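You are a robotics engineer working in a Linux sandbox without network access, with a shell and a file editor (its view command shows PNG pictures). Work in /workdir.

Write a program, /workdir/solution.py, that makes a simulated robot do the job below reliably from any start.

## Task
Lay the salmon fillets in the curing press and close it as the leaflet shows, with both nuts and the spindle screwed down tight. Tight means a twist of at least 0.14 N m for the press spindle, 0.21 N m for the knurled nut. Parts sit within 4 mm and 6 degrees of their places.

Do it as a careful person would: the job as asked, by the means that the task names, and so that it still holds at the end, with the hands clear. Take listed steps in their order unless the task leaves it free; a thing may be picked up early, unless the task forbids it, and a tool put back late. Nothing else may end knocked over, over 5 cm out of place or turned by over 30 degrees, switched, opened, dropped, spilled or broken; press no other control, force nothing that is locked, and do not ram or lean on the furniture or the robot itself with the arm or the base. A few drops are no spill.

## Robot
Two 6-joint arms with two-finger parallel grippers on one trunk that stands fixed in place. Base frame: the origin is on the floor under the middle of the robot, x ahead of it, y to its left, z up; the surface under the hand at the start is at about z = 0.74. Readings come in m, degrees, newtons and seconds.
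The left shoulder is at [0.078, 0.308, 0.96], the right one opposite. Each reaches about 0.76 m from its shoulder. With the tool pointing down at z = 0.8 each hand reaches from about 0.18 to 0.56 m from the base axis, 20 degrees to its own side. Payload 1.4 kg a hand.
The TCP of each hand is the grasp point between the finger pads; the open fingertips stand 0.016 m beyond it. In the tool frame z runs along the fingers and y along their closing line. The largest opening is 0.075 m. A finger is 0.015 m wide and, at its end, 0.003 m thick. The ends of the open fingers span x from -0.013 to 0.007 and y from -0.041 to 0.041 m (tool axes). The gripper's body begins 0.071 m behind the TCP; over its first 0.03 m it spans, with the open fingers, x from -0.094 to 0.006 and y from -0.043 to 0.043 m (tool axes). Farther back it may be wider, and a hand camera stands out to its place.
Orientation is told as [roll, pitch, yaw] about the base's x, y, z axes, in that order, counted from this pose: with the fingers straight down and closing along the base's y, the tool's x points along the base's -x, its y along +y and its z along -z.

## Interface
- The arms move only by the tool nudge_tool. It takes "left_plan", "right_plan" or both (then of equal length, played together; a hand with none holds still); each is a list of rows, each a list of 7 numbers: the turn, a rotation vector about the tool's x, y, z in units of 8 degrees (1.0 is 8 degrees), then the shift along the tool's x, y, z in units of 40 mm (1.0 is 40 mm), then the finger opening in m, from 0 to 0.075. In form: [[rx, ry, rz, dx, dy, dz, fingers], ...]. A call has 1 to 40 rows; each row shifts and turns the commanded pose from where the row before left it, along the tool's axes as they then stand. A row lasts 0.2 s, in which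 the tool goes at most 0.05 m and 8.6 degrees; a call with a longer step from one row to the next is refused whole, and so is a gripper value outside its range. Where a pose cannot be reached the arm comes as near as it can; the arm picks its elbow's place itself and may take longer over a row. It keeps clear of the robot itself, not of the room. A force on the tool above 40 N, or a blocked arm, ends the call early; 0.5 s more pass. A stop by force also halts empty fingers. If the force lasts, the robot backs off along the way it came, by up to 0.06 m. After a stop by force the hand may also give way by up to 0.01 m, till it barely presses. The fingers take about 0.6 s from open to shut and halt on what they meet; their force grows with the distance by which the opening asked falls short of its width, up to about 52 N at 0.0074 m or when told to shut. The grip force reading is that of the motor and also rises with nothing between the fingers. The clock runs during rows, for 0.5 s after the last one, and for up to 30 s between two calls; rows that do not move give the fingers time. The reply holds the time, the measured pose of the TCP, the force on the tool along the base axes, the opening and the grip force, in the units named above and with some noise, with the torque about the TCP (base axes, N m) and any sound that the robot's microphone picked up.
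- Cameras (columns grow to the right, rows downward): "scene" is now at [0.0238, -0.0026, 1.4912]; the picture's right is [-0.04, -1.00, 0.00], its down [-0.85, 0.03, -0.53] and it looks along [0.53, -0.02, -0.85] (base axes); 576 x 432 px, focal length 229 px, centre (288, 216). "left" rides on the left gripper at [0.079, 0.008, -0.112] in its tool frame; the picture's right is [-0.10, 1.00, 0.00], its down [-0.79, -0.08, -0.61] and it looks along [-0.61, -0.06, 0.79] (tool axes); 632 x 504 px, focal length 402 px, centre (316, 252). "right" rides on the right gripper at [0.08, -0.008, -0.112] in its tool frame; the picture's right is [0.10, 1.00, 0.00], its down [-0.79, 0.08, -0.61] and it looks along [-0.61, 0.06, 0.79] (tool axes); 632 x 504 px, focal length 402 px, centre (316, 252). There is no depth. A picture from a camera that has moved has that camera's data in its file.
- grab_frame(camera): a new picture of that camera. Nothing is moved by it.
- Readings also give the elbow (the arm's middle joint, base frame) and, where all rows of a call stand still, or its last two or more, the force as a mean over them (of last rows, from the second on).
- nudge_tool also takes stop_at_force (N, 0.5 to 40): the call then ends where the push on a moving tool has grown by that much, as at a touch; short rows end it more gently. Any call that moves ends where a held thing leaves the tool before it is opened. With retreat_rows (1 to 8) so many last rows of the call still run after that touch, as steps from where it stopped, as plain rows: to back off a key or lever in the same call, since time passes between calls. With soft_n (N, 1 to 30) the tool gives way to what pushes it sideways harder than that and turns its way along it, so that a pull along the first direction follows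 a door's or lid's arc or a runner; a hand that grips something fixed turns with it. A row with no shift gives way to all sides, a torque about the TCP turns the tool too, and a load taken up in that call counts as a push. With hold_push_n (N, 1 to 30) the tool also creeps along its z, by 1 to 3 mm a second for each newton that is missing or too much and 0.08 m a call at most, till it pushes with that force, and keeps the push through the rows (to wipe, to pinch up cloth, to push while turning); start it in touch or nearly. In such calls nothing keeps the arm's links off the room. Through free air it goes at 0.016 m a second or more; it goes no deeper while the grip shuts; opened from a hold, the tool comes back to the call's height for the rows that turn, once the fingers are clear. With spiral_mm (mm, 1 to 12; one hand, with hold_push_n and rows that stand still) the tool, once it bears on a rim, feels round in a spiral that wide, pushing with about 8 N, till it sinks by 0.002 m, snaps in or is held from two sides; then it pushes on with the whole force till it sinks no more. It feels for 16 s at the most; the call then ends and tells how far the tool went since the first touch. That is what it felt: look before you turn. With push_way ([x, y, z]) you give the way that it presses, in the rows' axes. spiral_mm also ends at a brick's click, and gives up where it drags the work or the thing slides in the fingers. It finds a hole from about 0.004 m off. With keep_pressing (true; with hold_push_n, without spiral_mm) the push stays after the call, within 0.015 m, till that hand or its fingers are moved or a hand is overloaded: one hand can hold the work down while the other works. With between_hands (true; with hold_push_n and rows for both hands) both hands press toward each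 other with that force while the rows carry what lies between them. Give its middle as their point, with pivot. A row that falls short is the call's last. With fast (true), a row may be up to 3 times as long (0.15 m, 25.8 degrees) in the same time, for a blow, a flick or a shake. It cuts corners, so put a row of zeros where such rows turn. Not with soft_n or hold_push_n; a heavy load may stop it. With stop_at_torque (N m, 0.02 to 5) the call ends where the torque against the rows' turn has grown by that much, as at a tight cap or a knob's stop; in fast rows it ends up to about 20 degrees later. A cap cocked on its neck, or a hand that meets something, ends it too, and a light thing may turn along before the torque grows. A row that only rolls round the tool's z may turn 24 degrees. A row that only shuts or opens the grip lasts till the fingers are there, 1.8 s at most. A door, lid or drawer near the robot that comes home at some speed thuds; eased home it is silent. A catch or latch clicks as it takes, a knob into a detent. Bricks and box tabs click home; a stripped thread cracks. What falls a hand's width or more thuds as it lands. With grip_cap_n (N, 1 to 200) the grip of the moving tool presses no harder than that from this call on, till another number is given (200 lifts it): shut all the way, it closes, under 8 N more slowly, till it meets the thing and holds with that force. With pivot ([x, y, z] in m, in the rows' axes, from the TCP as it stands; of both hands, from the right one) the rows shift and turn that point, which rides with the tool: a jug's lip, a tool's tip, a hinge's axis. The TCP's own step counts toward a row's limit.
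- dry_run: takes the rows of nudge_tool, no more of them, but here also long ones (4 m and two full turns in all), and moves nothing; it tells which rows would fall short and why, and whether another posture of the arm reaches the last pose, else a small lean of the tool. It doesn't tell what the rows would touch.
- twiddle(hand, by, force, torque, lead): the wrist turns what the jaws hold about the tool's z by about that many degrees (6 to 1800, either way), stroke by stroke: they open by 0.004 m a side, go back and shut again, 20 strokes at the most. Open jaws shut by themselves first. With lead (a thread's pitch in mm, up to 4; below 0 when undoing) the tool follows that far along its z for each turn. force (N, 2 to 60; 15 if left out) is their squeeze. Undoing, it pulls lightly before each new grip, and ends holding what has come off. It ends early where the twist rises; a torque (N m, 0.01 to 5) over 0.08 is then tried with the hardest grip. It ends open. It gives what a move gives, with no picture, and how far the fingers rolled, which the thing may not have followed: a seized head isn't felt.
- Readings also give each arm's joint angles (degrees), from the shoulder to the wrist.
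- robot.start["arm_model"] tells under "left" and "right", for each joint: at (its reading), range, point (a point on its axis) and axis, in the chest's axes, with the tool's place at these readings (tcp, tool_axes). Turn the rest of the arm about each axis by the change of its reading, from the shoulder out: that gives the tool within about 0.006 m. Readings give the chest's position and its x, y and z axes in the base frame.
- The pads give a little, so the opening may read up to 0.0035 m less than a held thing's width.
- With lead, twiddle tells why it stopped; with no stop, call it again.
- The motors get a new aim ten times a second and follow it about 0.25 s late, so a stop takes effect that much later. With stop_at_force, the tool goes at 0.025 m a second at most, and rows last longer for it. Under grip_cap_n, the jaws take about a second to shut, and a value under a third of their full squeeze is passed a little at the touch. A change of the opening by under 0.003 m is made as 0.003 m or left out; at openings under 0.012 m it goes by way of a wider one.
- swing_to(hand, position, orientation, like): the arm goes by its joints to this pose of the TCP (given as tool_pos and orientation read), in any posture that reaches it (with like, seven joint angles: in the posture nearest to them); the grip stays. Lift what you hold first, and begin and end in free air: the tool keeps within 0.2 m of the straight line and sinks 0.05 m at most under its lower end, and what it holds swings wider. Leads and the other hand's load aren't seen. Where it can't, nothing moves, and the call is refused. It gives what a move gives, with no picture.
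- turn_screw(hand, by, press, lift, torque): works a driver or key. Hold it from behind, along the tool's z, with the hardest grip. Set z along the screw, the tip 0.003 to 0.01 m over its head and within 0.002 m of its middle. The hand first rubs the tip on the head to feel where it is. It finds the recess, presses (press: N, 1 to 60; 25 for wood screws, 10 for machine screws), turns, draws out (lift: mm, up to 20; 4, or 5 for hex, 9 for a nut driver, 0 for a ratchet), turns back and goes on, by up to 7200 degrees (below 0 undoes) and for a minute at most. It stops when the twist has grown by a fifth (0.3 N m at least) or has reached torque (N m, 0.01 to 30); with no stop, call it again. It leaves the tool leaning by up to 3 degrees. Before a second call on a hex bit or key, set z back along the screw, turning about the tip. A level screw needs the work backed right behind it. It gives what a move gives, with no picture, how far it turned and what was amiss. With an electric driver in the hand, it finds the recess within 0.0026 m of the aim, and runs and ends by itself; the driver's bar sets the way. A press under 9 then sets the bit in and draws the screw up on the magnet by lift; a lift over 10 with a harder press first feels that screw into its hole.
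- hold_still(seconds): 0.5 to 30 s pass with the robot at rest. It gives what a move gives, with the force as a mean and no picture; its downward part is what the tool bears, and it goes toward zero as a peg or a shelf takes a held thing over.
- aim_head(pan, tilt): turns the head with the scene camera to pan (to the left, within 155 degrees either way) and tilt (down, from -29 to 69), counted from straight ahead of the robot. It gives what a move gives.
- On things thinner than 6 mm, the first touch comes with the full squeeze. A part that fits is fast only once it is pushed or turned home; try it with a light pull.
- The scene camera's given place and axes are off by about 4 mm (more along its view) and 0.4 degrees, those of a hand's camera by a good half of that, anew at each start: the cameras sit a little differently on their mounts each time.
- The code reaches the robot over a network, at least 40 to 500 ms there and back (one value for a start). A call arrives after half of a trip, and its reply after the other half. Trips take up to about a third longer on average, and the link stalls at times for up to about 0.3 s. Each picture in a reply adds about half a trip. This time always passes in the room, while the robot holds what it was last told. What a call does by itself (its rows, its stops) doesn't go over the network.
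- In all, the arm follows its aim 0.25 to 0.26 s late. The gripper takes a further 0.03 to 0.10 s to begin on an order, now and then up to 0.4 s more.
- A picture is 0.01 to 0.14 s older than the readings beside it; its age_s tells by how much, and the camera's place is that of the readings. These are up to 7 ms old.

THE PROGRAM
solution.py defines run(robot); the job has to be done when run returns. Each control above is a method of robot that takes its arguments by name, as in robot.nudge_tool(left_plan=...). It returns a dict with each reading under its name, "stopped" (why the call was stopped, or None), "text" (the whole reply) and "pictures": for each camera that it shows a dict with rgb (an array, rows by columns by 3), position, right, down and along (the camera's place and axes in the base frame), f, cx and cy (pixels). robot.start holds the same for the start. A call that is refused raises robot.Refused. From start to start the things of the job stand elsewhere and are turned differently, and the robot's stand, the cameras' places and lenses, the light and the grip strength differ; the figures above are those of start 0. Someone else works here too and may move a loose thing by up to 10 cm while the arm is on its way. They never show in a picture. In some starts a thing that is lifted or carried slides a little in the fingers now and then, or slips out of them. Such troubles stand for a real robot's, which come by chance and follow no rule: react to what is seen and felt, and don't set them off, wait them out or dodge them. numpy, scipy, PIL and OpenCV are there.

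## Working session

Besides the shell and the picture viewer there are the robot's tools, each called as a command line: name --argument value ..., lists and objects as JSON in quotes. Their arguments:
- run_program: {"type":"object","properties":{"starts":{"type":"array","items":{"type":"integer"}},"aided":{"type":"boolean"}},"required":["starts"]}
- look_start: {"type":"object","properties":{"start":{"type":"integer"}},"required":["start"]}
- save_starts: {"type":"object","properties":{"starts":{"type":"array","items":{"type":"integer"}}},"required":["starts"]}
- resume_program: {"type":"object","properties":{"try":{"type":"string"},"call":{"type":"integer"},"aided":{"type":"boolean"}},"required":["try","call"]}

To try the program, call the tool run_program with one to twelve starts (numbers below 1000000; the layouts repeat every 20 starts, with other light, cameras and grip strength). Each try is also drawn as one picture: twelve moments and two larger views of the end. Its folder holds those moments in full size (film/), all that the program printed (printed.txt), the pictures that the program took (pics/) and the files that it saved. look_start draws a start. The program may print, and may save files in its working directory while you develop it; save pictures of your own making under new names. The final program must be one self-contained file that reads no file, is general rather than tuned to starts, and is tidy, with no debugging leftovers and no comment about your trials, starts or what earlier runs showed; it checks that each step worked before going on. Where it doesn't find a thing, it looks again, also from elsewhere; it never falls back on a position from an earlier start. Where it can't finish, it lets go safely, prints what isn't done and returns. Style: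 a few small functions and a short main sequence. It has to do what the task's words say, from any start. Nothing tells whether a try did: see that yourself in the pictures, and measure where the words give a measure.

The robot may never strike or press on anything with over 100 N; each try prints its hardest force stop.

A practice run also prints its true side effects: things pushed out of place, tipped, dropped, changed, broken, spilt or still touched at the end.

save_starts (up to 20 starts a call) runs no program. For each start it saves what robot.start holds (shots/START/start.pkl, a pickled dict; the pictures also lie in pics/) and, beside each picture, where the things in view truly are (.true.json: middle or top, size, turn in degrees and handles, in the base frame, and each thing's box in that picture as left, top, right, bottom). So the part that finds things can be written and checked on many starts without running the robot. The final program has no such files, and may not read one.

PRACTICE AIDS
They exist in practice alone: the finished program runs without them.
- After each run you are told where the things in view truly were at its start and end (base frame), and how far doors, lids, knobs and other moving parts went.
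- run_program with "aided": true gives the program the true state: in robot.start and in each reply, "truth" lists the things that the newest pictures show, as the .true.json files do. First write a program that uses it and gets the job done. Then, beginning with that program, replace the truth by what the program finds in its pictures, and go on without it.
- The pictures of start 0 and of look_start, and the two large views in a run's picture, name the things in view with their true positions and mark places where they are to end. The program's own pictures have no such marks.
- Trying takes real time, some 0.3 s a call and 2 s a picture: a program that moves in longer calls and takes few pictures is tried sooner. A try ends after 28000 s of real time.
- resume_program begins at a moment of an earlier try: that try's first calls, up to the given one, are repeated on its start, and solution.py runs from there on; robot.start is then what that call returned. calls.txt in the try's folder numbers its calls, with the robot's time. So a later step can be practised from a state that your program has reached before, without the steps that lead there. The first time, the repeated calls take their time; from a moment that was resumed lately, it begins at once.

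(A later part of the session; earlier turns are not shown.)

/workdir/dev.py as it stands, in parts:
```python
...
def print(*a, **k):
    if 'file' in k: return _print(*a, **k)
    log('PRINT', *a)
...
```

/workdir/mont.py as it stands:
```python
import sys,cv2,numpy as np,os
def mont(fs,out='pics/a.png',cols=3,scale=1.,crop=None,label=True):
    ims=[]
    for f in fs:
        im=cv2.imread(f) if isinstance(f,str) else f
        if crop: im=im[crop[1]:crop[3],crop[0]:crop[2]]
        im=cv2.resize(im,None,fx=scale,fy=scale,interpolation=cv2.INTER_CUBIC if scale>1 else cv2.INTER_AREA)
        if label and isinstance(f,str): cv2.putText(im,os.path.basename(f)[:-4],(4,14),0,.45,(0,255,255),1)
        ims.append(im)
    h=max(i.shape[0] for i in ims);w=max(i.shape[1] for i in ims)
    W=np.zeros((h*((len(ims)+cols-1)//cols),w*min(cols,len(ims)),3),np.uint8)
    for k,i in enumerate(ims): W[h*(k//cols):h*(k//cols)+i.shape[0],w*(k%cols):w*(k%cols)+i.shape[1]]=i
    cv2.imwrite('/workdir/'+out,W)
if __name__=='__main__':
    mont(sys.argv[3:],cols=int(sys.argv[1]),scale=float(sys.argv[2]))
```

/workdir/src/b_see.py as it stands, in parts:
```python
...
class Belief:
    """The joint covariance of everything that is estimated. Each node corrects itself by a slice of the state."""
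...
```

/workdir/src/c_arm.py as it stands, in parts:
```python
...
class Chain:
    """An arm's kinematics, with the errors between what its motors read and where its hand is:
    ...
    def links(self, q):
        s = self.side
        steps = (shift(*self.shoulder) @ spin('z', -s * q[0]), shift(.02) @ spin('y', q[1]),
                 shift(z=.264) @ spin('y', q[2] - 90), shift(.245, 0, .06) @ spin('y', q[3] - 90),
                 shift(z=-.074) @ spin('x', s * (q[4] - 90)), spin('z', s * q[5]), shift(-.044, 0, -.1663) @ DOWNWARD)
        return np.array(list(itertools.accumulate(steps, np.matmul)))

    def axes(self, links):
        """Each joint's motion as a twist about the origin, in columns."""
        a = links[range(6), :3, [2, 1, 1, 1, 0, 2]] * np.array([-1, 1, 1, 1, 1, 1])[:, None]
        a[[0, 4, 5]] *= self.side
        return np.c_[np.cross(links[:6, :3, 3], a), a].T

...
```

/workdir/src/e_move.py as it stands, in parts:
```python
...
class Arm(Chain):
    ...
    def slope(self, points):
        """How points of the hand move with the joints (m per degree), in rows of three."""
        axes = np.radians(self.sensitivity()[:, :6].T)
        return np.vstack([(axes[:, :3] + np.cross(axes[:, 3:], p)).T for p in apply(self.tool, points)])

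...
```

```bash
cd /workdir && cat > t28.py <<'E'
from lib import *
np.set_printoptions(precision=2,suppress=True,linewidth=220,sign=' ')
D=pickle.load(open(sys.argv[1],'rb')); b=Belief(); A={n:Chain(n,b) for n in('left','right')}
for tag,n,t,c,offs,q,j,F,M in D:
    if n==sys.argv[2] and any(tag.startswith(x) for x in sys.argv[3:]):
        a=A[n]; L=a.links(q); J=a.axes(L); tau=J.T@np.r_[F,M+np.cross(L[6][:3,3],F)]
        e=(L[6]-a.links(c+offs[-1])[6])[:3,3]*1000
        print(f'{tag[:14]:14s}','d',q-c-offs[-1],'dj',np.delete(j,2)-q,'tau',tau,'e',e.round(1))
print(c)
E
python3 t28.py runs/023_start0/ident.pkl left "1 st" "1 deg" "0 st" "0 deg"
```

```text
0 stair        d [-0.06 -0.17  0.05 -0.38 -0.05 -0.64] dj [-0.01 -0.06  0.1  -0.04  0.    0.09] tau [-0.03  0.09  0.7   0.65  0.01 -0.05] e [ 1.3  0.7  0.5]
0 stair        d [-0.08  0.01 -0.17 -0.25 -0.2  -0.64] dj [ 0.04 -0.04  0.02  0.02 -0.    0.04] tau [ 0.12 -0.36 -0.26 -0.02 -0.02 -0.04] e [ 1.6  0.4  0.3]
0 stair        d [ 0.03 -0.02 -0.1  -0.07 -0.25 -0.51] dj [-0.04 -0.    0.06  0.05 -0.   -0.04] tau [-0.06  0.38  1.45  1.18  0.02 -0.05] e [ 0.6 -0.5  0.4]
0 stair        d [ 0.04 -0.21  0.14 -0.33 -0.4  -0.58] dj [-0.02 -0.02  0.01  0.01  0.   -0.02] tau [ 0.18 -0.51 -0.75 -0.38 -0.12 -0.03] e [ 0.8 -0.9  0.4]
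0 stair        d [-0.07 -0.28  0.22 -0.44 -0.55 -0.57] dj [ 0.02  0.05 -0.07  0.02  0.    0.02] tau [-0.35  0.73  1.64  1.1   0.16 -0.06] e [ 0.9 -0.8  0.4]
0 stair        d [-0.13 -0.08 -0.13 -0.19 -0.61 -0.61] dj [ 0.01  0.05 -0.02 -0.03 -0.09  0.01] tau [-0.11  0.61  1.38  0.93 -0.02 -0.07] e [ 1.2 -0.6  0.7]
0 stair        d [-0.03 -0.09 -0.08 -0.12 -0.38 -0.29] dj [-0.06 -0.04  0.04 -0.11  0.03 -0.06] tau [ 0.08 -0.29 -0.47 -0.24 -0.02 -0.08] e [ 0.7 -0.7  0.7]
0 stair        d [-0.07 -0.19  0.19 -0.3  -0.55 -0.21] dj [ 0.01 -0.04  0.16 -0.13  0.05  0.01] tau [-0.25 -0.21 -1.   -0.82  0.15 -0.1 ] e [ 0.4 -1.   0. ]
0 stair        d [-0.08 -0.29  0.38 -0.47 -0.6  -0.41] dj [-0.05 -0.04  0.07 -0.05 -0.05 -0.04] tau [ 0.04 -0.5  -0.94 -0.6  -0.04 -0.01] e [ 0.4 -1.  -0.2]
0 stair        d [ 0.02 -0.47  0.7  -0.8  -0.28 -0.18] dj [-0.02  0.04 -0.04  0.07 -0.02 -0.02] tau [ 0.02 -0.41 -0.75 -0.42 -0.04 -0.02] e [ 0.6 -0.8 -0.6]
0 stair        d [-0.1  -0.3   0.53 -0.51 -0.22 -0.12] dj [-0.03 -0.03  0.02 -0.02 -0.03 -0.03] tau [-0.17  0.18  0.34  0.15  0.12 -0.01] e [ 0.   0.  -0.7]
0 stair        d [ 0.01  0.02 -0.15 -0.04 -0.07  0.07] dj [ 0.03 -0.05  0.1  -0.08 -0.03 -0.07] tau [-0.19  0.38  1.53  1.25  0.05  0.01] e [ 0.7 -0.3  0.3]
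0 stair        d [ 0.08  0.08 -0.05  0.1   0.09  0.22] dj [ 0.03 -0.    0.1  -0.13 -0.04  0.03] tau [ 0.03  0.35  1.15  0.91 -0.06  0.05] e [-0.2 -0.4 -0.1]
0 stair        d [ 0.14  0.05  0.14  0.13  0.24  0.36] dj [-0.06  0.02  0.01 -0.06 -0.04  0.04] tau [-0.14  0.1  -0.63 -0.75  0.09 -0.01] e [-1.  -0.4 -0.6]
0 stair        d [ 0.    0.29 -0.44  0.47  0.21  0.2 ] dj [ 0.05 -0.02  0.2  -0.1   0.04  0.05] tau [-0.16  0.48  1.18  0.86  0.08  0.01] e [-0.2  0.4  0.4]
0 stair        d [-0.1   0.26 -0.04  0.39  0.36  0.38] dj [ 0.02  0.01 -0.01 -0.02  0.04 -0.08] tau [ 0.28 -0.43 -1.53 -1.18 -0.08  0.07] e [-1.3  1.4 -0.9]
0 stair        d [ 0.01  0.12  0.29  0.11  0.53  0.37] dj [-0.02  0.05 -0.03 -0.03 -0.08 -0.02] tau [-0.08  0.78  0.28 -0.34  0.05  0.05] e [-1.4  1.2 -1.6]
0 stair        d [ 0.01  0.26  0.15  0.2   0.58  0.45] dj [ 0.05 -0.09  0.   -0.02  0.02 -0.05] tau [ 0.36  0.5  -0.42 -0.8  -0.12  0.06] e [-1.2  1.3 -1.8]
0 stair        d [ 0.12  0.31  0.11  0.29  0.74  0.54] dj [ 0.01 -0.04 -0.05 -0.02  0.01  0.01] tau [ 0.18  0.49 -0.02 -0.45 -0.05  0.05] e [-1.4  1.  -1.8]
0 stair        d [ 0.01  0.25 -0.01  0.36  0.4   0.41] dj [-0.01  0.02 -0.04  0.02  0.   -0.01] tau [-0.11 -0.04 -0.99 -0.98  0.08 -0.  ] e [-1.3  0.8 -1.1]
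0 stair        d [ 0.06  0.32 -0.04  0.52  0.45  0.44] dj [ 0.01 -0.05 -0.01 -0.04  0.    0.01] tau [-0.01  0.4   0.51  0.23  0.05  0.04] e [-1.8  0.6 -1.3]
0 stair        d [ 0.16  0.4   0.04  0.56  0.6   0.52] dj [-0.02 -0.02 -0.09  0.01  0.   -0.02] tau [ 0.22  0.96  0.72  0.02 -0.06  0.05] e [-2.2  0.4 -1.9]
0 stair        d [ 0.08  0.11  0.19  0.21  0.55  0.42] dj [ 0.03  0.07 -0.03 -0.03  0.    0.03] tau [ 0.16 -0.18 -1.68 -1.61 -0.04  0.04] e [-1.4  0.8 -1.1]
0 stair        d [ 0.1   0.18  0.11  0.31  0.6   0.42] dj [ 0.08  0.09 -0.06 -0.03  0.    0.08] tau [ 0.05  0.38 -0.31 -0.6  -0.    0.07] e [-1.5  0.8 -1.2]
0 stair        d [ 0.05  0.36  0.05  0.48  0.64  0.35] dj [ 0.    0.01 -0.   -0.01  0.01  0.  ] tau [ 0.09  0.02 -0.19 -0.2  -0.04  0.07] e [-2.   1.3 -1.9]
0 stair        d [ 0.17  0.44 -0.22  0.58  0.68  0.35] dj [ 0.05 -0.07  0.07 -0.   -0.08  0.05] tau [ 0.65 -0.14 -0.87 -0.77 -0.29  0.14] e [-1.4  0.7 -1.4]
0 stair        d [ 0.07  0.4  -0.04  0.55  0.62  0.23] dj [ 0.02 -0.03 -0.1   0.02  0.03  0.02] tau [-0.01  0.04 -0.86 -0.91  0.01  0.05] e [-1.9  1.2 -1.8]
0 stair        d [ 0.14  0.14  0.11  0.35  0.66  0.38] dj [ 0.02  0.03 -0.06  0.02  0.04  0.02] tau [ 0.23 -0.49 -1.6  -1.26 -0.09  0.05] e [-1.8  0.8 -1. ]
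0 stair        d [ 0.22  0.27  0.09  0.44  0.71  0.44] dj [ 0.01 -0.   -0.04  0.03  0.04  0.01] tau [ 0.09  0.57 -0.05 -0.49  0.02  0.03] e [-2.   0.3 -1.7]
0 stair        d [ 0.05  0.2  -0.07  0.49  0.43  0.25] dj [-0.05  0.07 -0.08 -0.02 -0.03  0.05] tau [-0.1  -0.11 -0.81 -0.74  0.1   0.03] e [-1.7  0.7 -0.7]
0 stair        d [-0.06  0.22 -0.43  0.24  0.28  0.16] dj [-0.01 -0.05  0.08 -0.06  0.07 -0.01] tau [ 0.23  0.09  0.57  0.54 -0.09  0.04] e [ 0.6  1.   0.5]
0 stair        d [ 0.07  0.1  -0.11  0.03  0.23  0.01] dj [-0.01 -0.13  0.16 -0.06 -0.03 -0.01] tau [ 0.16 -0.53 -0.81 -0.42 -0.05 -0.  ] e [ 0.3  0.3 -0.1]
0 stair        d [-0.02 -0.01 -0.15 -0.22  0.08 -0.15] dj [ 0.01 -0.02  0.1  -0.   -0.03  0.  ] tau [-0.18  0.22  0.93  0.76  0.09  0.02] e [ 1.4  0.5  0.5]
0 stair        d [-0.07 -0.18  0.16 -0.36 -0.06 -0.29] dj [-0.01 -0.05 -0.01 -0.07 -0.04 -0.01] tau [ 0.04 -0.52 -0.64 -0.28  0.   -0.04] e [ 0.8  0.5  0.2]
0 stair        d [-0.15 -0.07 -0.02 -0.19 -0.19 -0.35] dj [-0.    0.04 -0.02  0.07 -0.06 -0.  ] tau [ 0.37 -0.11  0.53  0.63 -0.18 -0.02] e [ 0.8  0.6  0.4]
0 stair        d [-0.26 -0.26  0.22 -0.45 -0.34 -0.43] dj [ 0.04  0.03 -0.07  0.12 -0.06 -0.07] tau [-0.27 -0.51 -0.83 -0.49  0.1  -0.08] e [ 1.   0.9  0.4]
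0 stair        d [-0.08  0.07 -0.25 -0.11 -0.37 -0.34] dj [-0.01  0.    0.1  -0.02 -0.08 -0.01] tau [-0.16  0.39  0.61  0.29  0.06 -0.08] e [ 1.4 -0.3  0.5]
0 stair        d [-0.13 -0.1   0.15 -0.35 -0.51 -0.37] dj [-0.03 -0.03  0.1   0.02  0.01 -0.03] tau [-0.11 -0.1   0.24  0.3   0.04 -0.08] e [ 0.9 -0.4 -0.2]
0 stair        d [-0.19 -0.14 -0.01 -0.44 -0.56 -0.41] dj [-0.04 -0.08  0.16 -0.09  0.01 -0.04] tau [-0.43 -0.01  0.13  0.11  0.18 -0.08] e [ 1.8 -0.2  0.5]
0 stair        d [-0.11 -0.23  0.06 -0.42 -0.6  -0.41] dj [ 0.01  0.01 -0.   -0.01  0.    0.01] tau [-0.4  -0.14  0.05  0.13  0.19 -0.06] e [ 1.4 -0.8  0.8]
0 degauss 1 1. d [-0.13  0.03 -0.07  0.04 -0.2  -0.03] dj [ 0.03  0.04 -0.08  0.04 -0.    0.03] tau [ 0.12 -0.54 -0.97 -0.55 -0.03  0.04] e [ 0.1  0.2  0.1]
0 degauss 2 1. d [ 0.01  0.06  0.02  0.02  0.   -0.09] dj [-0.01  0.01  0.03 -0.04 -0.   -0.01] tau [-0.03  0.22  0.51  0.38 -0.   -0.  ] e [-0.1  0.  -0.4]
0 degauss 2 1. d [-0.02  0.02  0.02 -0.04  0.1  -0.02] dj [ 0.02 -0.04  0.03 -0.09  0.    0.02] tau [ 0.28  0.53  1.48  1.12 -0.14  0.06] e [ 0.1  0.4 -0.2]
0 degauss 1 1. d [-0.02  0.12  0.34 -0.26  0.   -0.12] dj [ 0.02  0.05  0.01  0.04 -0.    0.02] tau [-0.05 -0.34 -1.42 -1.18  0.01 -0.03] e [ 0.   0.2 -2.1]
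0 degauss 2 1. d [ 0.13  0.13  0.13 -0.16  0.   -0.07] dj [-0.03 -0.06  0.02 -0.07 -0.   -0.03] tau [ 0.03 -0.09 -0.97 -0.94  0.   -0.03] e [ 0.3 -0.7 -1.3]
0 degauss 2 1. d [ 0.08 -0.02  0.27 -0.16  0.   -0.12] dj [ 0.02 -0.01  0.08  0.03 -0.    0.02] tau [ 0.03 -0.33 -1.33 -1.1  -0.01  0.  ] e [-0.3 -0.4 -1. ]
0 degauss 1 1. d [ 0.11  0.15  0.3  -0.25 -0.2   0.11] dj [-0.01 -0.07  0.05 -0.07  0.   -0.01] tau [ 0.14 -0.45 -1.35 -1.02 -0.07  0.04] e [ 0.1 -1.3 -2.1]
0 degauss 2 1. d [ 0.12  0.25 -0.06 -0.29 -0.   -0.18] dj [-0.02 -0.08  0.02 -0.04  0.   -0.02] tau [-0.18 -0.61 -0.9  -0.49  0.08 -0.01] e [ 1.6 -0.6 -1.4]
0 degauss 2 1. d [ 0.16 -0.09  0.3  -0.31 -0.   -0.04] dj [ 0.04 -0.04 -0.05 -0.02  0.   -0.06] tau [-0.31  0.16  0.03 -0.1   0.15 -0.07] e [ 0.2 -0.9 -0.8]
1 stair        d [-0.01  0.04 -0.37  0.32 -0.48 -0.22] dj [ 0.01 -0.08  0.09 -0.05  0.07  0.  ] tau [-0.29  1.32  2.43  1.87  0.09 -0.13] e [-0.  -1.1  1.4]
1 stair        d [-0.09 -0.11  0.13  0.07 -0.57 -0.34] dj [ 0.02 -0.03 -0.01 -0.    0.01 -0.03] tau [-0.23  1.65  2.44  1.71  0.06 -0.06] e [-0.8 -0.5 -0. ]
1 stair        d [-0.09 -0.25  0.2  -0.16 -0.68 -0.44] dj [-0.04  0.01 -0.08  0.02 -0.03 -0.08] tau [ 0.07  1.17  2.44  1.95 -0.04 -0.07] e [-0.3 -0.7  1.3]
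1 stair        d [-0.06 -0.32  0.09 -0.36 -0.52 -0.15] dj [-0.05 -0.02  0.02  0.02 -0.04 -0.02] tau [-0.05 -0.46  0.19  0.41  0.03 -0.06] e [ 0.7 -0.9  3.2]
1 stair        d [-0.06 -0.22 -0.03 -0.43 -0.48 -0.37] dj [-0.02 -0.03  0.05 -0.01  0.07  0.05] tau [-0.    0.6   2.04  1.79 -0.02 -0.03] e [ 1.4 -0.7  3.1]
1 stair        d [-0.12 -0.37  0.26 -0.76 -0.57 -0.42] dj [-0.03  0.03 -0.14  0.12 -0.09 -0.05] tau [-0.16  0.24  0.84  0.73  0.03 -0.07] e [ 1.7 -0.4  3.4]
1 stair        d [ 0.01 -0.17 -0.13 -0.44 -0.49 -0.24] dj [-0.02  0.03 -0.06  0.    0.08  0.02] tau [-0.31  1.29  2.45  1.88  0.04 -0.08] e [ 1.8 -1.5  3.4]
1 stair        d [ 0.01 -0.27  0.16 -0.42 -0.52 -0.37] dj [ 0.01  0.03  0.05 -0.02 -0.04 -0.  ] tau [ 0.34 -1.32 -1.18 -0.57 -0.13 -0.01] e [ 0.7 -1.4  2.3]
1 stair        d [-0.17 -0.14 -0.01 -0.58 -0.69 -0.5 ] dj [ 0.01 -0.   -0.07  0.04 -0.02 -0.02] tau [-0.4   0.74  2.08  1.75  0.15 -0.11] e [ 2.1 -0.2  2.5]
1 stair        d [-0.04 -0.2   0.1  -0.56 -0.28 -0.39] dj [ 0.01 -0.04  0.02  0.03  0.02  0.02] tau [-0.07 -0.5  -0.62 -0.41  0.01 -0.04] e [ 1.6 -0.3  2.4]
1 stair        d [-0.02  0.09 -0.56 -0.   -0.14 -0.3 ] dj [ 0.06  0.07 -0.02  0.07  0.03  0.08] tau [ 0.29  1.29  2.59  2.03 -0.1  -0.01] e [ 1.9 -0.2  2.8]
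1 stair        d [ 0.03  0.13  0.05  0.26  0.05 -0.12] dj [-0.02  0.03  0.07  0.01 -0.11 -0.05] tau [ 0.34  0.65  0.64  0.36 -0.11 -0.  ] e [-1.1  0.  -2.1]
1 stair        d [ 0.09  0.18 -0.09  0.35  0.19  0.06] dj [-0.    0.08 -0.09  0.12 -0.1  -0.08] tau [ 0.6  -0.94 -1.44 -1.01 -0.2   0.05] e [-0.9 -0.2 -1.8]
1 stair        d [ 0.04  0.26 -0.22  0.58  0.18  0.1 ] dj [ 0.02 -0.   -0.06  0.09  0.06  0.03] tau [ 0.06 -0.93 -1.97 -1.58  0.    0.06] e [-1.2  0.2 -2.2]
1 stair        d [ 0.1   0.42 -0.27  0.86  0.33  0.25] dj [ 0.02 -0.06  0.08 -0.1   0.06  0.03] tau [ 0.16  1.21  1.27  0.73 -0.04  0.04] e [-2.1 -0.  -4.1]
1 stair        d [ 0.18  0.41 -0.37  0.87  0.46  0.29] dj [ 0.01  0.04 -0.11  0.1   0.08  0.04] tau [ 0.07 -0.49 -1.62 -1.41 -0.01  0.06] e [-1.8 -0.5 -3.3]
1 stair        d [ 0.03  0.19  0.09  0.4   0.36  0.38] dj [ 0.03  0.07 -0.17  0.17  0.03  0.  ] tau [ 0.49  0.99  1.32  0.91 -0.14  0.07] e [-1.6  0.6 -3.3]
1 stair        d [ 0.07  0.38 -0.04  0.74  0.52  0.43] dj [-0.04 -0.02  0.06 -0.08  0.03  0.  ] tau [-0.16  1.19  1.32  0.82  0.04 -0.04] e [-2.3  0.7 -4.9]
1 stair        d [ 0.08  0.18  0.24  0.43  0.4   0.19] dj [ 0.02 -0.02  0.08 -0.06  0.09  0.09] tau [ 0.36 -0.98 -2.11 -1.67 -0.11  0.07] e [-2.1  0.5 -4.3]
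1 stair        d [-0.1   0.25 -0.11  0.58  0.23  0.34] dj [-0.03  0.01  0.03 -0.01  0.01  0.09] tau [ 0.34  1.02  0.91  0.45 -0.07  0.03] e [-1.4  1.5 -3. ]
1 stair        d [ 0.01  0.41 -0.24  0.76  0.42  0.5 ] dj [ 0.04 -0.05  0.06  0.01 -0.03 -0.02] tau [-0.33  0.81  0.63  0.28  0.12  0.01] e [-1.6  0.9 -4. ]
1 stair        d [ 0.02  0.46 -0.43  0.98  0.44  0.37] dj [-0.01 -0.01  0.15 -0.11 -0.1  -0.04] tau [ 0.04 -0.35 -2.   -1.9  -0.02  0.06] e [-1.7  1.  -3.8]
1 stair        d [ 0.01  0.22  0.21  0.37  0.55  0.49] dj [-0.03  0.04  0.01 -0.01 -0.06 -0.01] tau [ 0.17 -0.55 -1.97 -1.73 -0.06  0.11] e [-1.6  1.3 -4.4]
1 stair        d [ 0.    0.51 -0.58  0.74  0.32  0.2 ] dj [ 0.05 -0.05  0.19 -0.17  0.12  0.03] tau [-0.05  1.46  1.62  0.97  0.07  0.  ] e [-0.4  0.8 -2.7]
1 stair        d [ 0.04  0.41 -0.09  0.67  0.63  0.39] dj [-0.01  0.05 -0.09  0.09 -0.04 -0.01] tau [ 0.03 -0.3  -1.51 -1.37 -0.01  0.08] e [-1.6  1.3 -4.9]
1 stair        d [ 0.04  0.21  0.29  0.26  0.41  0.1 ] dj [ 0.05  0.05 -0.08  0.11  0.03  0.03] tau [-0.23 -0.3  -2.1  -2.    0.08  0.05] e [-1.5  0.8 -4.6]
1 stair        d [-0.11  0.32 -0.06  0.47  0.16  0.21] dj [-0.02  0.04 -0.12  0.1   0.03  0.07] tau [ 0.43 -0.45 -1.96 -1.79 -0.1   0.06] e [-1.   1.6 -3.9]
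1 stair        d [ 0.    0.47 -0.08  0.75  0.35  0.39] dj [ 0.03 -0.01 -0.    0.02 -0.01 -0.06] tau [-0.05  0.57  0.02 -0.25  0.05  0.03] e [-1.8  0.9 -5.8]
1 stair        d [ 0.    0.38 -0.15  0.7   0.48  0.46] dj [-0.   -0.03  0.07 -0.04  0.01  0.02] tau [ 0.15 -1.13 -2.4  -1.91 -0.04  0.08] e [-1.5  1.2 -4.4]
1 stair        d [-0.    0.12  0.32  0.38  0.38  0.32] dj [-0.03  0.04 -0.1   0.09 -0.04  0.01] tau [ 0.39 -1.04 -2.53 -2.07 -0.14  0.06] e [-1.9  1.1 -4.4]
1 stair        d [-0.03  0.08  0.2   0.14  0.27  0.2 ] dj [ 0.03  0.08 -0.08  0.02 -0.08 -0.02] tau [-0.38 -0.55 -1.51 -1.27  0.15  0.  ] e [-0.9  1.  -2.5]
1 stair        d [ 0.01  0.05  0.13 -0.06  0.12  0.07] dj [ 0.02  0.01 -0.01  0.02  0.02 -0.04] tau [-0.13  0.35  0.14 -0.03  0.03 -0.02] e [-0.1  0.2 -1.2]
1 stair        d [ 0.01 -0.09  0.62 -0.31  0.02 -0.07] dj [ 0.05  0.05 -0.1   0.07 -0.03 -0.05] tau [-0.05  1.34  1.28  0.68 -0.04 -0.02] e [-0.8  0.1 -2.7]
1 stair        d [-0.08 -0.16  0.45 -0.47 -0.15 -0.24] dj [-0.03  0.02 -0.03  0.03 -0.01 -0.03] tau [-0.59  1.64  1.94  1.2   0.18 -0.1 ] e [ 0.2  0.5 -0.4]
1 stair        d [ 0.03 -0.21  0.28 -0.64 -0.24 -0.33] dj [-0.01  0.07 -0.06  0.    0.03  0.01] tau [-0.1   0.45  1.74  1.55 -0.02 -0.03] e [ 1.1 -0.9  1.7]
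1 stair        d [ 0.01 -0.13 -0.06 -0.48 -0.37 -0.44] dj [ 0.04 -0.01 -0.02  0.04  0.01 -0.03] tau [-0.34  1.24  2.61  2.07  0.07 -0.04] e [ 1.6 -1.   2.9]
1 stair        d [-0.1  -0.18 -0.11 -0.58 -0.56 -0.6 ] dj [ 0.08 -0.06  0.13 -0.05  0.05 -0.02] tau [-0.01  0.04  0.77  0.75 -0.   -0.03] e [ 2.2 -0.4  3.9]
1 stair        d [-0.05 -0.21  0.26 -0.8  -0.46 -0.36] dj [-0.04 -0.03 -0.04 -0.03  0.   -0.01] tau [ 0.08  1.5   2.58  1.91 -0.05 -0.04] e [ 1.8 -0.7  2.2]
1 stair        d [-0.06 -0.23  0.24 -0.87 -0.56 -0.52] dj [ 0.   -0.01  0.08 -0.07 -0.05 -0.  ] tau [-0.15 -0.82 -0.83 -0.46  0.04 -0.02] e [ 2.  -0.9  2.6]
1 stair        d [-0.02 -0.42  0.62 -1.14 -0.49 -0.23] dj [-0.    0.08 -0.1   0.    0.04 -0.04] tau [-0.23 -1.16 -1.23 -0.72  0.06 -0.04] e [ 1.7 -1.2  2.5]
1 degauss 1 1. d [-0.08 -0.07 -0.29 -0.16 -0.24 -0.02] dj [-0.05  0.03 -0.09  0.13 -0.01  0.05] tau [ 0.29 -0.18  0.18  0.27 -0.07  0.02] e [ 1.4 -0.1  3. ]
1 degauss 2 1. d [ 0.09  0.01  0.22 -0.12  0.22 -0.07] dj [-0.02 -0.05 -0.   -0.02  0.03 -0.  ] tau [-0.09 -0.92 -1.92 -1.52  0.01  0.02] e [-0.3 -0.2 -1.3]
1 degauss 2 1. d [-0.01 -0.01  0.29 -0.29 -0.11 -0.01] dj [-0.02 -0.03 -0.08  0.06  0.05  0.04] tau [ 0.04  0.72  0.66  0.3   0.01 -0.02] e [ 0.1 -0.2 -1.2]
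1 degauss 1 1. d [-0.04 -0.02 -0.11 -0.28 -0.03  0.01] dj [ 0.02 -0.02  0.02 -0.06 -0.03  0.02] tau [-0.72 -0.81 -0.91 -0.55  0.24 -0.05] e [ 1.3  0.2  1.6]
1 degauss 2 1. d [ 0.02 -0.03  0.19 -0.26  0.05 -0.07] dj [ 0.06 -0.01  0.03  0.03  0.09 -0.  ] tau [ 0.25 -0.63 -1.38 -1.12 -0.11  0.03] e [ 0.3  0.  -0.4]
1 degauss 2 1. d [-0.05  0.02  0.2  -0.22 -0.   -0.1 ] dj [ 0.02  0.04  0.02 -0.12  0.04  0.03] tau [-0.01 -0.36 -1.03 -0.88 -0.02  0.01] e [ 0.2  0.5 -1. ]
1 degauss 1 1. d [-0.05  0.03  0.52 -0.35 -0.01  0.12] dj [ 0.02  0.03 -0.1   0.02 -0.05 -0.09] tau [ 0.14 -0.72 -1.76 -1.46 -0.05  0.04] e [-0.3  0.4 -3. ]
1 degauss 2 1. d [ 0.09  0.08  0.09 -0.35  0.23 -0.09] dj [-0.01 -0.03  0.13 -0.08 -0.09 -0.08] tau [-0.1  -1.34 -1.78 -1.21  0.05  0.01] e [ 1.  -0.2 -0.5]
1 degauss 2 1. d [-0.04  0.04  0.34 -0.49 -0.12 -0.04] dj [ 0.01  0.02 -0.12  0.05 -0.04 -0.03] tau [-0.02  0.07  0.1   0.06  0.   -0.02] e [ 0.7 -0.  -1.5]
[  6.03  35.44  62.38  37.34  94.26   4.27]
```

```bash
cd /workdir && cat > t29.py <<'E'
from lib import *
np.set_printoptions(precision=2,suppress=True,linewidth=220,sign=' ')
b=Belief(); A={n:Chain(n,b) for n in('left','right')}
for s in (0,27):
  D=pickle.load(open(f'runs/023_start{s}/ident.pkl','rb'))
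  for n in A:
    for P in '01':
        R=[d for d in D if d[1]==n and d[0]==P+' stair']; d=np.array([r[5]-r[3]-r[4][-1] for r in R])
        up=np.r_[d[5:10],d[36:]]; dn=d[16:30]
        G=np.array([r[5]-r[3] for r in D if r[1]==n and r[0].startswith(P+' deg')])
        print(s,n[0],P,'f',(dn.mean(0)-up.mean(0))/2,'g',(dn.mean(0)+up.mean(0))/2,'sd',np.r_[up-up.mean(0),dn-dn.mean(0)].std(0),'dg',G.mean(0),G.std(0))
        # big steps
        R=[d for d in D if d[1]==n and d[0].startswith(P)]; out=[[] for _ in range(6)]
        for a,c in zip(R,R[1:]):
            if len(c[4]) in (4,5):
                step=c[3]+c[4][-1]-a[5]
                for j in range(6):
                    if abs(step[j])>[.3,.6,.6,1.2,.9,.9][j]: out[j].append((c[3]+c[4][-1]-c[5])[j]*np.sign(step[j]))
        print('        big f',np.array([np.mean(o) for o in out]),np.array([np.std(o) for o in out]))
E
python3 t29.py
```

```text
0 l 0 f [ 0.09  0.22 -0.03  0.37  0.54  0.38] g [-0.    0.05  0.08  0.02  0.04  0.02] sd [ 0.06  0.12  0.19  0.17  0.11  0.1 ] dg [ 0.05  0.07  0.14 -0.16 -0.03 -0.06] [ 0.09  0.1   0.16  0.13  0.09  0.08]
        big f [ 0.06  0.26  0.2   0.64  0.56  0.51] [ 0.11  0.22  0.15  0.36  0.07  0.12]
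0 l 1 f [ 0.03  0.28 -0.1   0.63  0.46  0.37] g [-0.03  0.04  0.05 -0.05 -0.05 -0.03] sd [ 0.05  0.11  0.24  0.21  0.11  0.12] dg [-0.01  0.01  0.16 -0.28 -0.   -0.03] [ 0.06  0.04  0.23  0.11  0.15  0.06]
        big f [ 0.01  0.23  0.28  0.69  0.43  0.36] [ 0.03  0.09  0.29  0.39  0.1   0.14]
0 r 0 f [ 0.06  0.16 -0.08  0.3   0.52  0.5 ] g [ 0.03  0.01  0.09 -0.03 -0.02  0.1 ] sd [ 0.08  0.09  0.17  0.14  0.14  0.13] dg [ 0.1   0.08  0.02 -0.09  0.    0.04] [ 0.07  0.06  0.22  0.14  0.09  0.07]
        big f [ 0.01  0.3   0.19  0.53  0.48  0.61] [ 0.12  0.15  0.12  0.32  0.17  0.13]
0 r 1 f [ 0.05  0.23 -0.07  0.53  0.47  0.49] g [ 0.01  0.06  0.05  0.01 -0.04  0.04] sd [ 0.07  0.15  0.39  0.23  0.17  0.09] dg [ 0.    0.01  0.19 -0.14 -0.1  -0.1 ] [ 0.05  0.12  0.2   0.19  0.11  0.06]
        big f [ 0.07  0.39  0.27  0.55  0.5   0.55] [ 0.04  0.15  0.35  0.57  0.16  0.02]
27 l 0 f [ 0.04  0.16  0.01  0.31  0.41  0.49] g [-0.03  0.07 -0.01  0.11 -0.06  0.03] sd [ 0.05  0.18  0.25  0.2   0.08  0.08] dg [ 0.06  0.05  0.07 -0.11  0.08 -0.04] [ 0.07  0.09  0.28  0.14  0.11  0.1 ]
        big f [ 0.12  0.24  0.15  0.35  0.41  0.59] [ 0.12  0.13  0.16  0.29  0.09  0.14]
27 l 1 f [ 0.1   0.27 -0.06  0.6   0.48  0.44] g [-0.03  0.1  -0.05 -0.01 -0.02 -0.05] sd [ 0.06  0.18  0.33  0.24  0.13  0.12] dg [-0.01  0.14 -0.07 -0.11  0.03 -0.06] [ 0.05  0.06  0.18  0.16  0.07  0.13]
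        big f [ 0.11  0.2   0.04  0.56  0.39  0.55] [ 0.08  0.37  0.62  0.39  0.09  0.15]
27 r 0 f [ 0.09  0.21 -0.18  0.41  0.52  0.34] g [ 0.03  0.08 -0.01  0.05 -0.03  0.04] sd [ 0.07  0.15  0.28  0.17  0.15  0.09] dg [ 0.11 -0.01  0.19 -0.24  0.08  0.01] [ 0.07  0.13  0.35  0.19  0.08  0.1 ]
        big f [ 0.12  0.32  0.18  0.45  0.56  0.39] [ 0.13  0.09  0.41  0.28  0.12  0.13]
27 r 1 f [ 0.07  0.24  0.04  0.5   0.47  0.38] g [-0.    0.02  0.09 -0.08 -0.01  0.02] sd [ 0.04  0.13  0.24  0.17  0.12  0.1 ] dg [ 0.04  0.07  0.19 -0.18  0.08 -0.05] [ 0.05  0.12  0.29  0.2   0.08  0.1 ]
        big f [ 0.04  0.24  0.35  0.73  0.6   0.46] [ 0.07  0.14  0.36  0.33  0.19  0.14]
```

```bash
cd /workdir && cat > t30.py <<'E'
from lib import *
from scipy.optimize import least_squares
np.set_printoptions(precision=2,suppress=True,linewidth=220,sign=' ')
b=Belief(); A={n:Chain(n,b) for n in('left','right')}
S=[]
for s in (0,27):
  D=pickle.load(open(f'runs/023_start{s}/ident.pkl','rb'))
  for n in A:
    R=[d for d in D if d[1]==n]
    for i,(a,c) in enumerate(zip(R,R[1:])):
        if c[0][2:] in('random','away','stair'):
            q=R[i+2][5] if i+2<len(R) and 'after' in R[i+2][0] else c[5]
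            A[n].q=q; S.append((c[0],len(c[4]),a[5],c[3]+c[4][-1],q,c[5],A[n].slope([[0,0,0]])*1000))
def res(f,S): return np.array([s[6]@(s[4]-np.clip(s[2],s[3]-f,s[3]+f)) for s in S])
for P in '01':
  for kind in ('random','stair'):
    T=[s for s in S if s[0]==f'{P} {kind}']
    r=least_squares(lambda f:np.r_[res(f,T).ravel(),np.array([s[4]-np.clip(s[2],s[3]-f,s[3]+f) for s in T]).ravel()*3],[.06,.26,.15,.55,.48,.46])
    print(P,kind,r.x,res(r.x,T).mean(0),res(r.x,T).std(0),'fixed',res(np.array([.06,.26,.15,.55,.48,.46]),T).std(0))
    if kind=='random':
        for n in (1,2): print('   unsettled after',n,'rows',np.array([s[6]@(s[4]-s[5]) for s in T if s[1]==n]).std(0))
        E=np.array([s[4]-np.clip(s[2],s[3]-r.x,s[3]+r.x) for s in T]); print(E.std(0)); print(np.corrcoef(E.T))
E
python3 t30.py
```

```text
Traceback (most recent call last):
  File "/workdir/t30.py", line 13, in <module>
    A[n].q=q; S.append((c[0],len(c[4]),a[5],c[3]+c[4][-1],q,c[5],A[n].slope([[0,0,0]])*1000))
                                                                 ^^^^^^^^^^
AttributeError: 'Chain' object has no attribute 'slope'
```

```bash
cd /workdir && sed -i 's/A\[n\].slope(\[\[0,0,0\]\])/Arm.slope(A[n],[[0,0,0]])/' t30.py && python3 t30.py
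```

```text
0 random [ 0.07  0.2   0.14  0.44  0.49  0.42] [ 0.44  0.04 -1.07] [ 0.8   0.82  0.78] fixed [ 1.03  0.82  0.79]
   unsettled after 1 rows [ 0.61  0.28  0.33]
   unsettled after 2 rows [ 0.29  0.18  0.15]
[ 0.09  0.15  0.3   0.25  0.11  0.11]
[[ 1.    0.13 -0.13 -0.02  0.34  0.27]
 [ 0.13  1.   -0.78  0.59  0.13  0.  ]
 [-0.13 -0.78  1.   -0.73 -0.11  0.02]
 [-0.02  0.59 -0.73  1.    0.12  0.02]
 [ 0.34  0.13 -0.11  0.12  1.    0.08]
 [ 0.27  0.    0.02  0.02  0.08  1.  ]]
0 stair [ 0.08  0.18  0.04  0.33  0.54  0.48] [-0.16  0.11 -0.2 ] [ 0.52  0.37  0.52] fixed [ 0.89  0.37  0.63]
1 random [ 0.06  0.24  0.18  0.66  0.46  0.48] [-0.    0.   -1.33] [ 1.    0.59  1.35] fixed [ 1.02  0.59  1.29]
   unsettled after 1 rows [ 0.51  0.3   0.51]
   unsettled after 2 rows [ 0.36  0.17  0.53]
[ 0.07  0.17  0.36  0.28  0.14  0.12]
[[ 1.   -0.1  -0.03  0.2   0.6   0.19]
 [-0.1   1.   -0.79  0.48 -0.02 -0.07]
 [-0.03 -0.79  1.   -0.61 -0.12  0.09]
 [ 0.2   0.48 -0.61  1.    0.11  0.07]
 [ 0.6  -0.02 -0.12  0.11  1.    0.11]
 [ 0.19 -0.07  0.09  0.07  0.11  1.  ]]
1 stair [ 0.06  0.29  0.05  0.52  0.5   0.44] [-0.04  0.04 -0.5 ] [ 0.74  0.46  1.34] fixed [ 0.8   0.46  1.47]
```

```bash
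cd /workdir && for s in 3 4 7; do echo == $s; grep -E "sachet" runs/021_start$s/log.txt | cut -c1-190 | head -40; done
```

```text
== 3
== 4
== 7
```

```bash
cd /workdir && grep -l "sachet.*off\|SEATED sachet" runs/*/log.txt; for f in $(grep -l "sachet.*off\|SEATED sachet" runs/*/log.txt | tail -3); do echo == $f; grep -E "sachet|TAKE fillet|SEATED fillet" $f | cut -c1-190 | head -36; done
```

```text
runs/016_start0/log.txt
runs/016_start5/log.txt
runs/016_start9/log.txt
runs/019_start0/log.txt
runs/019_start5/log.txt
runs/019_start9/log.txt
== runs/019_start0/log.txt
[107  226.4] view l sachet dist 0.23 az 138 el 66 2s
[109  231.2] look l 0.2s w75.0 sachet 0.84 err[0. 1. 0.] tilt 0/0 | low:
[109  231.2] TAKE sachet [370.1  23.8 740.4] right cost 2.0 tilt 20 skew 0 swing 0 open 35 at [-12.    0.    9.5]
[112  242.7] look r 0.4s w35.0 sachet 0.88 err[0. 1. 0.] tilt 0/0 | low:
[114  245.8] look r 0.3s w35.0 sachet 0.85 err[0. 1. 0.] tilt 0/0 | low:
[119  253.8] look r 0.2s w21.7 sachet 0.80 err[-1.  3.  3.] tilt 7/1 inhand [-10.6  -0.2  22.3] | low:
[121  260.3] look r 0.3s w21.7 sachet 0.86 err[ 2. -0.  3.] tilt 0/8 inhand [-10.9  -0.1  22.1] | low:
[121  260.3] view l sachet dist 0.29 az 115 el 22 1s
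[123  266.6] look r 0.4s w21.7 sachet 0.93 err[ 2. -0.  3.] tilt 0/8 inhand [-10.9  -0.1  22.2] | low:
[124  266.6] look l 0.4s w75.0 sachet 0.55 err[ 2. -0.  3.] tilt 0/8 inhand [-10.9  -0.1  22.2] | low: sachet0.5
[126  269.7] look r 0.4s w21.8 sachet 0.75 err[ 3. -1.  3.] tilt 1/3 inhand [-10.8  -0.3  22.2] | low: beam0.4
[127  269.7] look l 0.3s w75.0 sachet 0.53 err[ 3. -1.  3.] tilt 1/3 inhand [-10.8  -0.3  22.2] | low: sachet0.5
[134  286.8] view r sachet dist 0.23 az -175 el 42 2s
[136  290.9] look r 0.4s w74.7 sachet 0.73 err[ 2. -1.  5.] tilt 1/0 | low: base0.4
[136  290.9] NOT SEATED sachet [-1.5  0.1  4.5] turn 0.1 lean 0.9
[136  290.9] TAKE sachet [487.4  52.8 780.8] right cost 0.8 tilt 20 skew 0 swing 0 open 44 at [-12.    0.    9.5]
[138  293.7] look r 0.2s w46.7 sachet 0.78 err[ 3. -1.  5.] tilt 1/0 | low:
[140  296.4] look r 0.5s w43.7 sachet 0.66 err[ 3. -1.  4.] tilt 1/0 | low: base0.5
[144  303.3] look r 0.4s w21.7 sachet 0.59 err[ 0. -3.  2.] tilt 4/1 inhand [-4.5 -2.7 25.7] | low: base0.5
[146  305.6] look r 0.4s w21.7 sachet 0.49 err[ 0. -3.  2.] tilt 0/4 inhand [-4.5 -2.7 25.7] | low: sachet0.5
[146  305.6] view l sachet dist 0.29 az 115 el 22 1s
[148  312.0] look r 0.4s w21.7 sachet 0.47 err[ 0. -3.  2.] tilt 0/4 inhand [-4.5 -2.7 25.7] | low: sachet0.5
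[149  312.0] look l 0.3s w75.0 sachet 0.75 err[ 4. -3. -4.] tilt 1/4 inhand [-6.4 -2.1 32.3] | low:
[151  314.9] look r 0.4s w21.7 sachet 0.48 err[ 4. -3. -4.] tilt 0/5 inhand [-6.4 -2.1 32.3] | low: base0.4 sachet0.5
[152  314.9] look l 0.3s w75.0 sachet 0.76 err[ 4. -3. -5.] tilt 0/5 inhand [-6.4 -2.  33.1] | low:
[159  331.0] view r sachet dist 0.23 az -175 el 42 2s
[161  335.1] look r 0.3s w74.7 sachet 0.89 err[  1. -22.  -3.] tilt 2/0 | low:
[161  335.1] PRINT juniper sachet: the juniper sachet has moved
[161  335.1] view r sachet dist 0.23 az -109 el 49 2s
[163  342.2] look r 0.3s w74.7 sachet 0.66 err[ -1. -21.  -1.] tilt 4/0 | low: nut0.4
[163  342.2] NOT SEATED sachet [ 5.2 21.  -0.8] turn 0.2 lean 4.3
[163  342.2] TAKE sachet [480.3  33.  775.5] right cost 3.5 tilt 10 skew 0 swing 0 open 29 at [-12.    0.    9.5]
[165  348.4] look r 0.3s w28.7 sachet 0.83 err[ -1. -22.  -0.] tilt 5/0 | low:
[167  351.3] look r 0.8s w28.5 sachet 0.68 err[ -1. -23.  -1.] tilt 5/0 | low: spindl0.3 cucumb0.3
[177  368.6] look r 0.7s w0.0 sachet 0.64 err[  4. -21.  16.] tilt 8/0 inhand [-7.  -7.6 19.1] | low: base0.3 cucumb0.5
[177  368.6] PRINT juniper sachet: the juniper sachet is not in the hand as it should be
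== runs/019_start5/log.txt
[104  208.4] view l sachet dist 0.23 az 143 el 66 2s
[106  212.9] look l 0.2s w75.0 sachet 0.98 err[-0.  1.  0.] tilt 0/0 | low:
[106  212.9] TAKE sachet [328.6  96.6 740.3] left cost 2.5 tilt -0 skew 0 swing 0 open 44 at [12.  -0.   9.5]
[108  216.5] look l 0.2s w44.1 sachet 0.97 err[-0.  1.  0.] tilt 0/0 | low:
[110  219.3] look l 0.2s w44.1 sachet 0.95 err[-0.  1.  0.] tilt 0/0 | low:
[114  226.4] look l 0.2s w21.9 sachet 1.00 err[-0.  2.  1.] tilt 1/0 inhand [-13.7   0.1  18.1] | low:
[116  232.5] look l 0.4s w21.9 sachet 0.94 err[ 1. -0.  0.] tilt 0/1 inhand [-13.6   0.1  18. ] | low:
[116  232.5] view r sachet dist 0.36 az -100 el 21 1s
[118  239.8] look l 0.3s w21.9 sachet 0.94 err[ 1. -0.  0.] tilt 0/1 inhand [-13.6   0.1  18. ] | low:
[119  239.8] look r 0.2s w75.0 sachet 0.90 err[ 1. -0.  0.] tilt 1/1 inhand [-13.3   0.   17.8] | low:
[121  242.4] look l 0.2s w21.9 sachet 0.94 err[ 0. -1.  0.] tilt 1/1 inhand [-13.5  -0.   17.6] | low:
[122  242.4] look r 0.2s w75.0 sachet -1.00 err[ 0. -1.  0.] tilt 1/0 inhand [-13.5  -0.   17.6] | low:
[129  257.8] view l sachet dist 0.23 az -168 el 66 2s
[131  261.8] look l 0.2s w75.0 sachet 0.92 err[ 2. -0.  1.] tilt 0/0 | low:
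[131  261.8] SEATED sachet [ 1.1 -1.6  0.4] turn -0.1 lean 0.5
[132  263.3] SNAP 2 juniper sachet
[135  273.8] TAKE fillet [377.  -85.6 748. ] left cost 7.0 tilt 30 skew 0 swing 0 open 70 at [-8.  0. 18.]
[149  307.7] look r 0.3s w75.0 fillet 0.74 err[ 5. -0. -2.] tilt 1/1 inhand [ 3.7  0.1 34.3] | low: sachet0.5
[152  311.8] look l 0.2s w46.0 fillet 0.77 err[ 5. -0. -2.] tilt 0/1 inhand [ 3.6 -0.  34.4] | low: sachet0.5
[153  311.8] look r 0.2s w75.0 fillet 0.58 err[ 5. -0. -2.] tilt 0/1 inhand [ 3.7  0.1 34.2] | low: sachet0.4
[160  329.0] NOT SEATED fillet [ 2.  -2.6 -0.6] turn -0.9 lean 1.1
[160  329.0] TAKE fillet [480.9 166.2 775.7] right cost 8.0 tilt 54 skew 0 swing 0 open 55 at [-8.  0. 18.]
[175  358.7] look r 0.3s w46.0 fillet 0.85 err[ 8. -3. -1.] tilt 2/1 inhand [16.4 -0.5 29. ] | low: base0.3 sachet0.5 beam0.1
[177  361.6] look r 0.4s w46.0 fillet 0.75 err[ 8. -1. -1.] tilt 4/3 inhand [14.5 -0.4 30.1] | low: sachet0.1
[179  366.9] look r 0.2s w46.0 fillet 0.79 err[ 9. -0. -1.] tilt 4/3 inhand [14.  -0.2 30.5] | low: sachet0.2
[182  369.5] look r 0.4s w46.0 fillet 0.73 err[ 4. -3. -1.] tilt 4/3 inhand [19.4 -0.4 23.1] | low: rack0.5 base0.5 sachet0.5
[185  371.6] look r 0.3s w46.0 fillet 0.85 err[ 0.  0. -1.] tilt 3/1 inhand [20.2  0.2 22.3] | low: sachet0.5
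[204  407.1] look r 1.0s w75.0 fillet 1.00 err[10. -0. -1.] tilt 6/0 | low: base0.2 sachet0.4
[206  412.9] NOT SEATED fillet [-4.  -4.  -1.1] turn 9.3 lean 5.7
[206  412.9] TAKE fillet [486.7 167.3 775.2] left cost 7.0 tilt 38 skew 0 swing 0 open 55 at [-8.  0. 18.]
== runs/019_start9/log.txt
[100  211.6] view l sachet dist 0.23 az 132 el 66 2s
[102  216.0] look l 0.2s w74.9 sachet 0.97 err[ 0. -1. -0.] tilt 2/0 | low:
[102  216.0] TAKE sachet [319.3   6.2 740. ] right cost 2.6 tilt 20 skew 0 swing 0 open 35 at [-12.    0.    9.5]
[105  227.1] look r 0.2s w35.0 sachet 0.94 err[ 0. -1.  0.] tilt 1/0 | low: collar0.5
[107  230.1] look r 0.2s w35.0 sachet 0.84 err[ 0. -1.  0.] tilt 1/0 | low:
[112  238.2] look r 0.2s w21.8 sachet 0.82 err[-0.  0.  0.] tilt 0/1 inhand [-9.4  0.1 23.1] | low:
[114  243.6] look r 0.3s w21.8 sachet 0.62 err[0. 0. 0.] tilt 1/1 inhand [-9.4  0.1 23. ] | low:
[114  243.6] view l sachet dist 0.29 az 114 el 22 1s
[116  250.1] look r 0.4s w21.8 sachet 1.00 err[ 1. -0.  1.] tilt 4/1 inhand [-10.9  -0.1  22.3] | low:
[117  250.1] look l 0.3s w74.9 sachet 0.76 err[ 4.  0. -1.] tilt 6/1 inhand [-13.    0.4  25.7] | low:
[119  253.1] look r 0.4s w21.8 sachet 0.84 err[ 4. -0. -1.] tilt 0/6 inhand [-13.    0.4  25.7] | low:
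[120  253.1] look l 0.3s w74.9 sachet 0.83 err[ 4. -0. -1.] tilt 1/6 inhand [-12.8   0.4  25.7] | low:
[122  256.2] look r 0.2s w21.8 sachet 0.79 err[ 4. -0. -1.] tilt 0/5 inhand [-12.8   0.4  25.7] | low:
[123  256.2] look l 0.3s w74.9 sachet 0.50 err[ 4. -0. -1.] tilt 0/5 inhand [-12.8   0.4  25.7] | low: sachet0.5
[130  272.9] view r sachet dist 0.23 az -173 el 51 2s
[132  277.0] look r 0.2s w74.9 sachet 0.94 err[4. 0. 2.] tilt 1/0 | low:
[132  277.0] SEATED sachet [-2.2 -1.4  2. ] turn 0.9 lean 1.0
[133  278.7] SNAP 2 juniper sachet
[135  285.7] look r 0.2s w74.9 fillet 0.80 err[ 0. -0.  0.] tilt 0/0 | low: sachet0.5
[135  285.7] TAKE fillet [ 389.2 -195.6  748.2] right cost 6.4 tilt 45 skew 0 swing 0 open 70 at [-8.  0. 18.]
[151  316.7] look r 0.4s w46.1 fillet 0.79 err[10. -1. -7.] tilt 1/11 inhand [15.8  0.7 40. ] | low: base0.2 rack0.4 beam0.2 sachet0.5
[174  358.1] NOT SEATED fillet [-3.4 -3.5 -0.6] turn 0.9 lean 0.2
[174  358.1] TAKE fillet [462.9 103.1 775.6] left cost 14.1 tilt 50 skew 0 swing 0 open 55 at [-16.   0.  18.]
[188  389.5] look l 0.3s w46.8 fillet 0.79 err[ 0. -0.  2.] tilt 2/2 inhand [ 6.1  0.1 34.2] | low: sachet0.3
[190  395.2] look l 0.2s w46.8 fillet 0.59 err[ 3. -0.  8.] tilt 8/15 inhand [ 2.6 -0.1 35.1] | low: sachet0.3
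[210  428.0] NOT SEATED fillet [-1.4 -4.1 -0.9] turn 1.3 lean 1.2
[210  428.0] TAKE fillet [460.2 103.4 775.3] right cost 7.5 tilt 45 skew 0 swing 0 open 55 at [-8.  0. 18.]
[229  473.3] TAKE fillet [331.2  23.1 739.5] right cost 1.1 tilt -0 skew 0 swing 0 open 70 at [ 0.  0. 16.]
[231  478.6] look r 0.2s w69.1 fillet 0.88 err[-1.  1. -1.] tilt 1/0 | low: sachet0.4
[237  488.6] look r 0.3s w46.3 fillet 0.63 err[ 0.  1. -2.] tilt 2/1 inhand [-2.1  0.3 23.9] | low: sachet0.0
[239  491.1] look r 0.2s w46.3 fillet 0.72 err[-0.  2. -3.] tilt 1/2 inhand [-2.3  0.5 24.3] | low: sachet0.1
[245  503.2] TAKE fillet [334.2  28.4 738.3] left cost 3.3 tilt 38 skew 0 swing 0 open 61 at [ 0.  0. 18.]
[262  543.7] look l 0.3s w45.6 fillet 0.61 err[-2. -1.  0.] tilt 3/3 inhand [14.3 -1.5 20.5] | low: sachet0.2
[265  546.5] look l 0.2s w45.6 fillet 0.74 err[-2. -1. -1.] tilt 1/3 inhand [14.5 -1.5 20.8] | low: sachet0.5 beam0.2
[274  565.9] NOT SEATED fillet [-2.9 -0.6  0.1] turn -1.3 lean 0.6
[274  565.9] TAKE fillet [461.4  99.7 776.3] right cost 5.4 tilt 50 skew 0 swing 0 open 55 at [ 8. -0. 16.]
```

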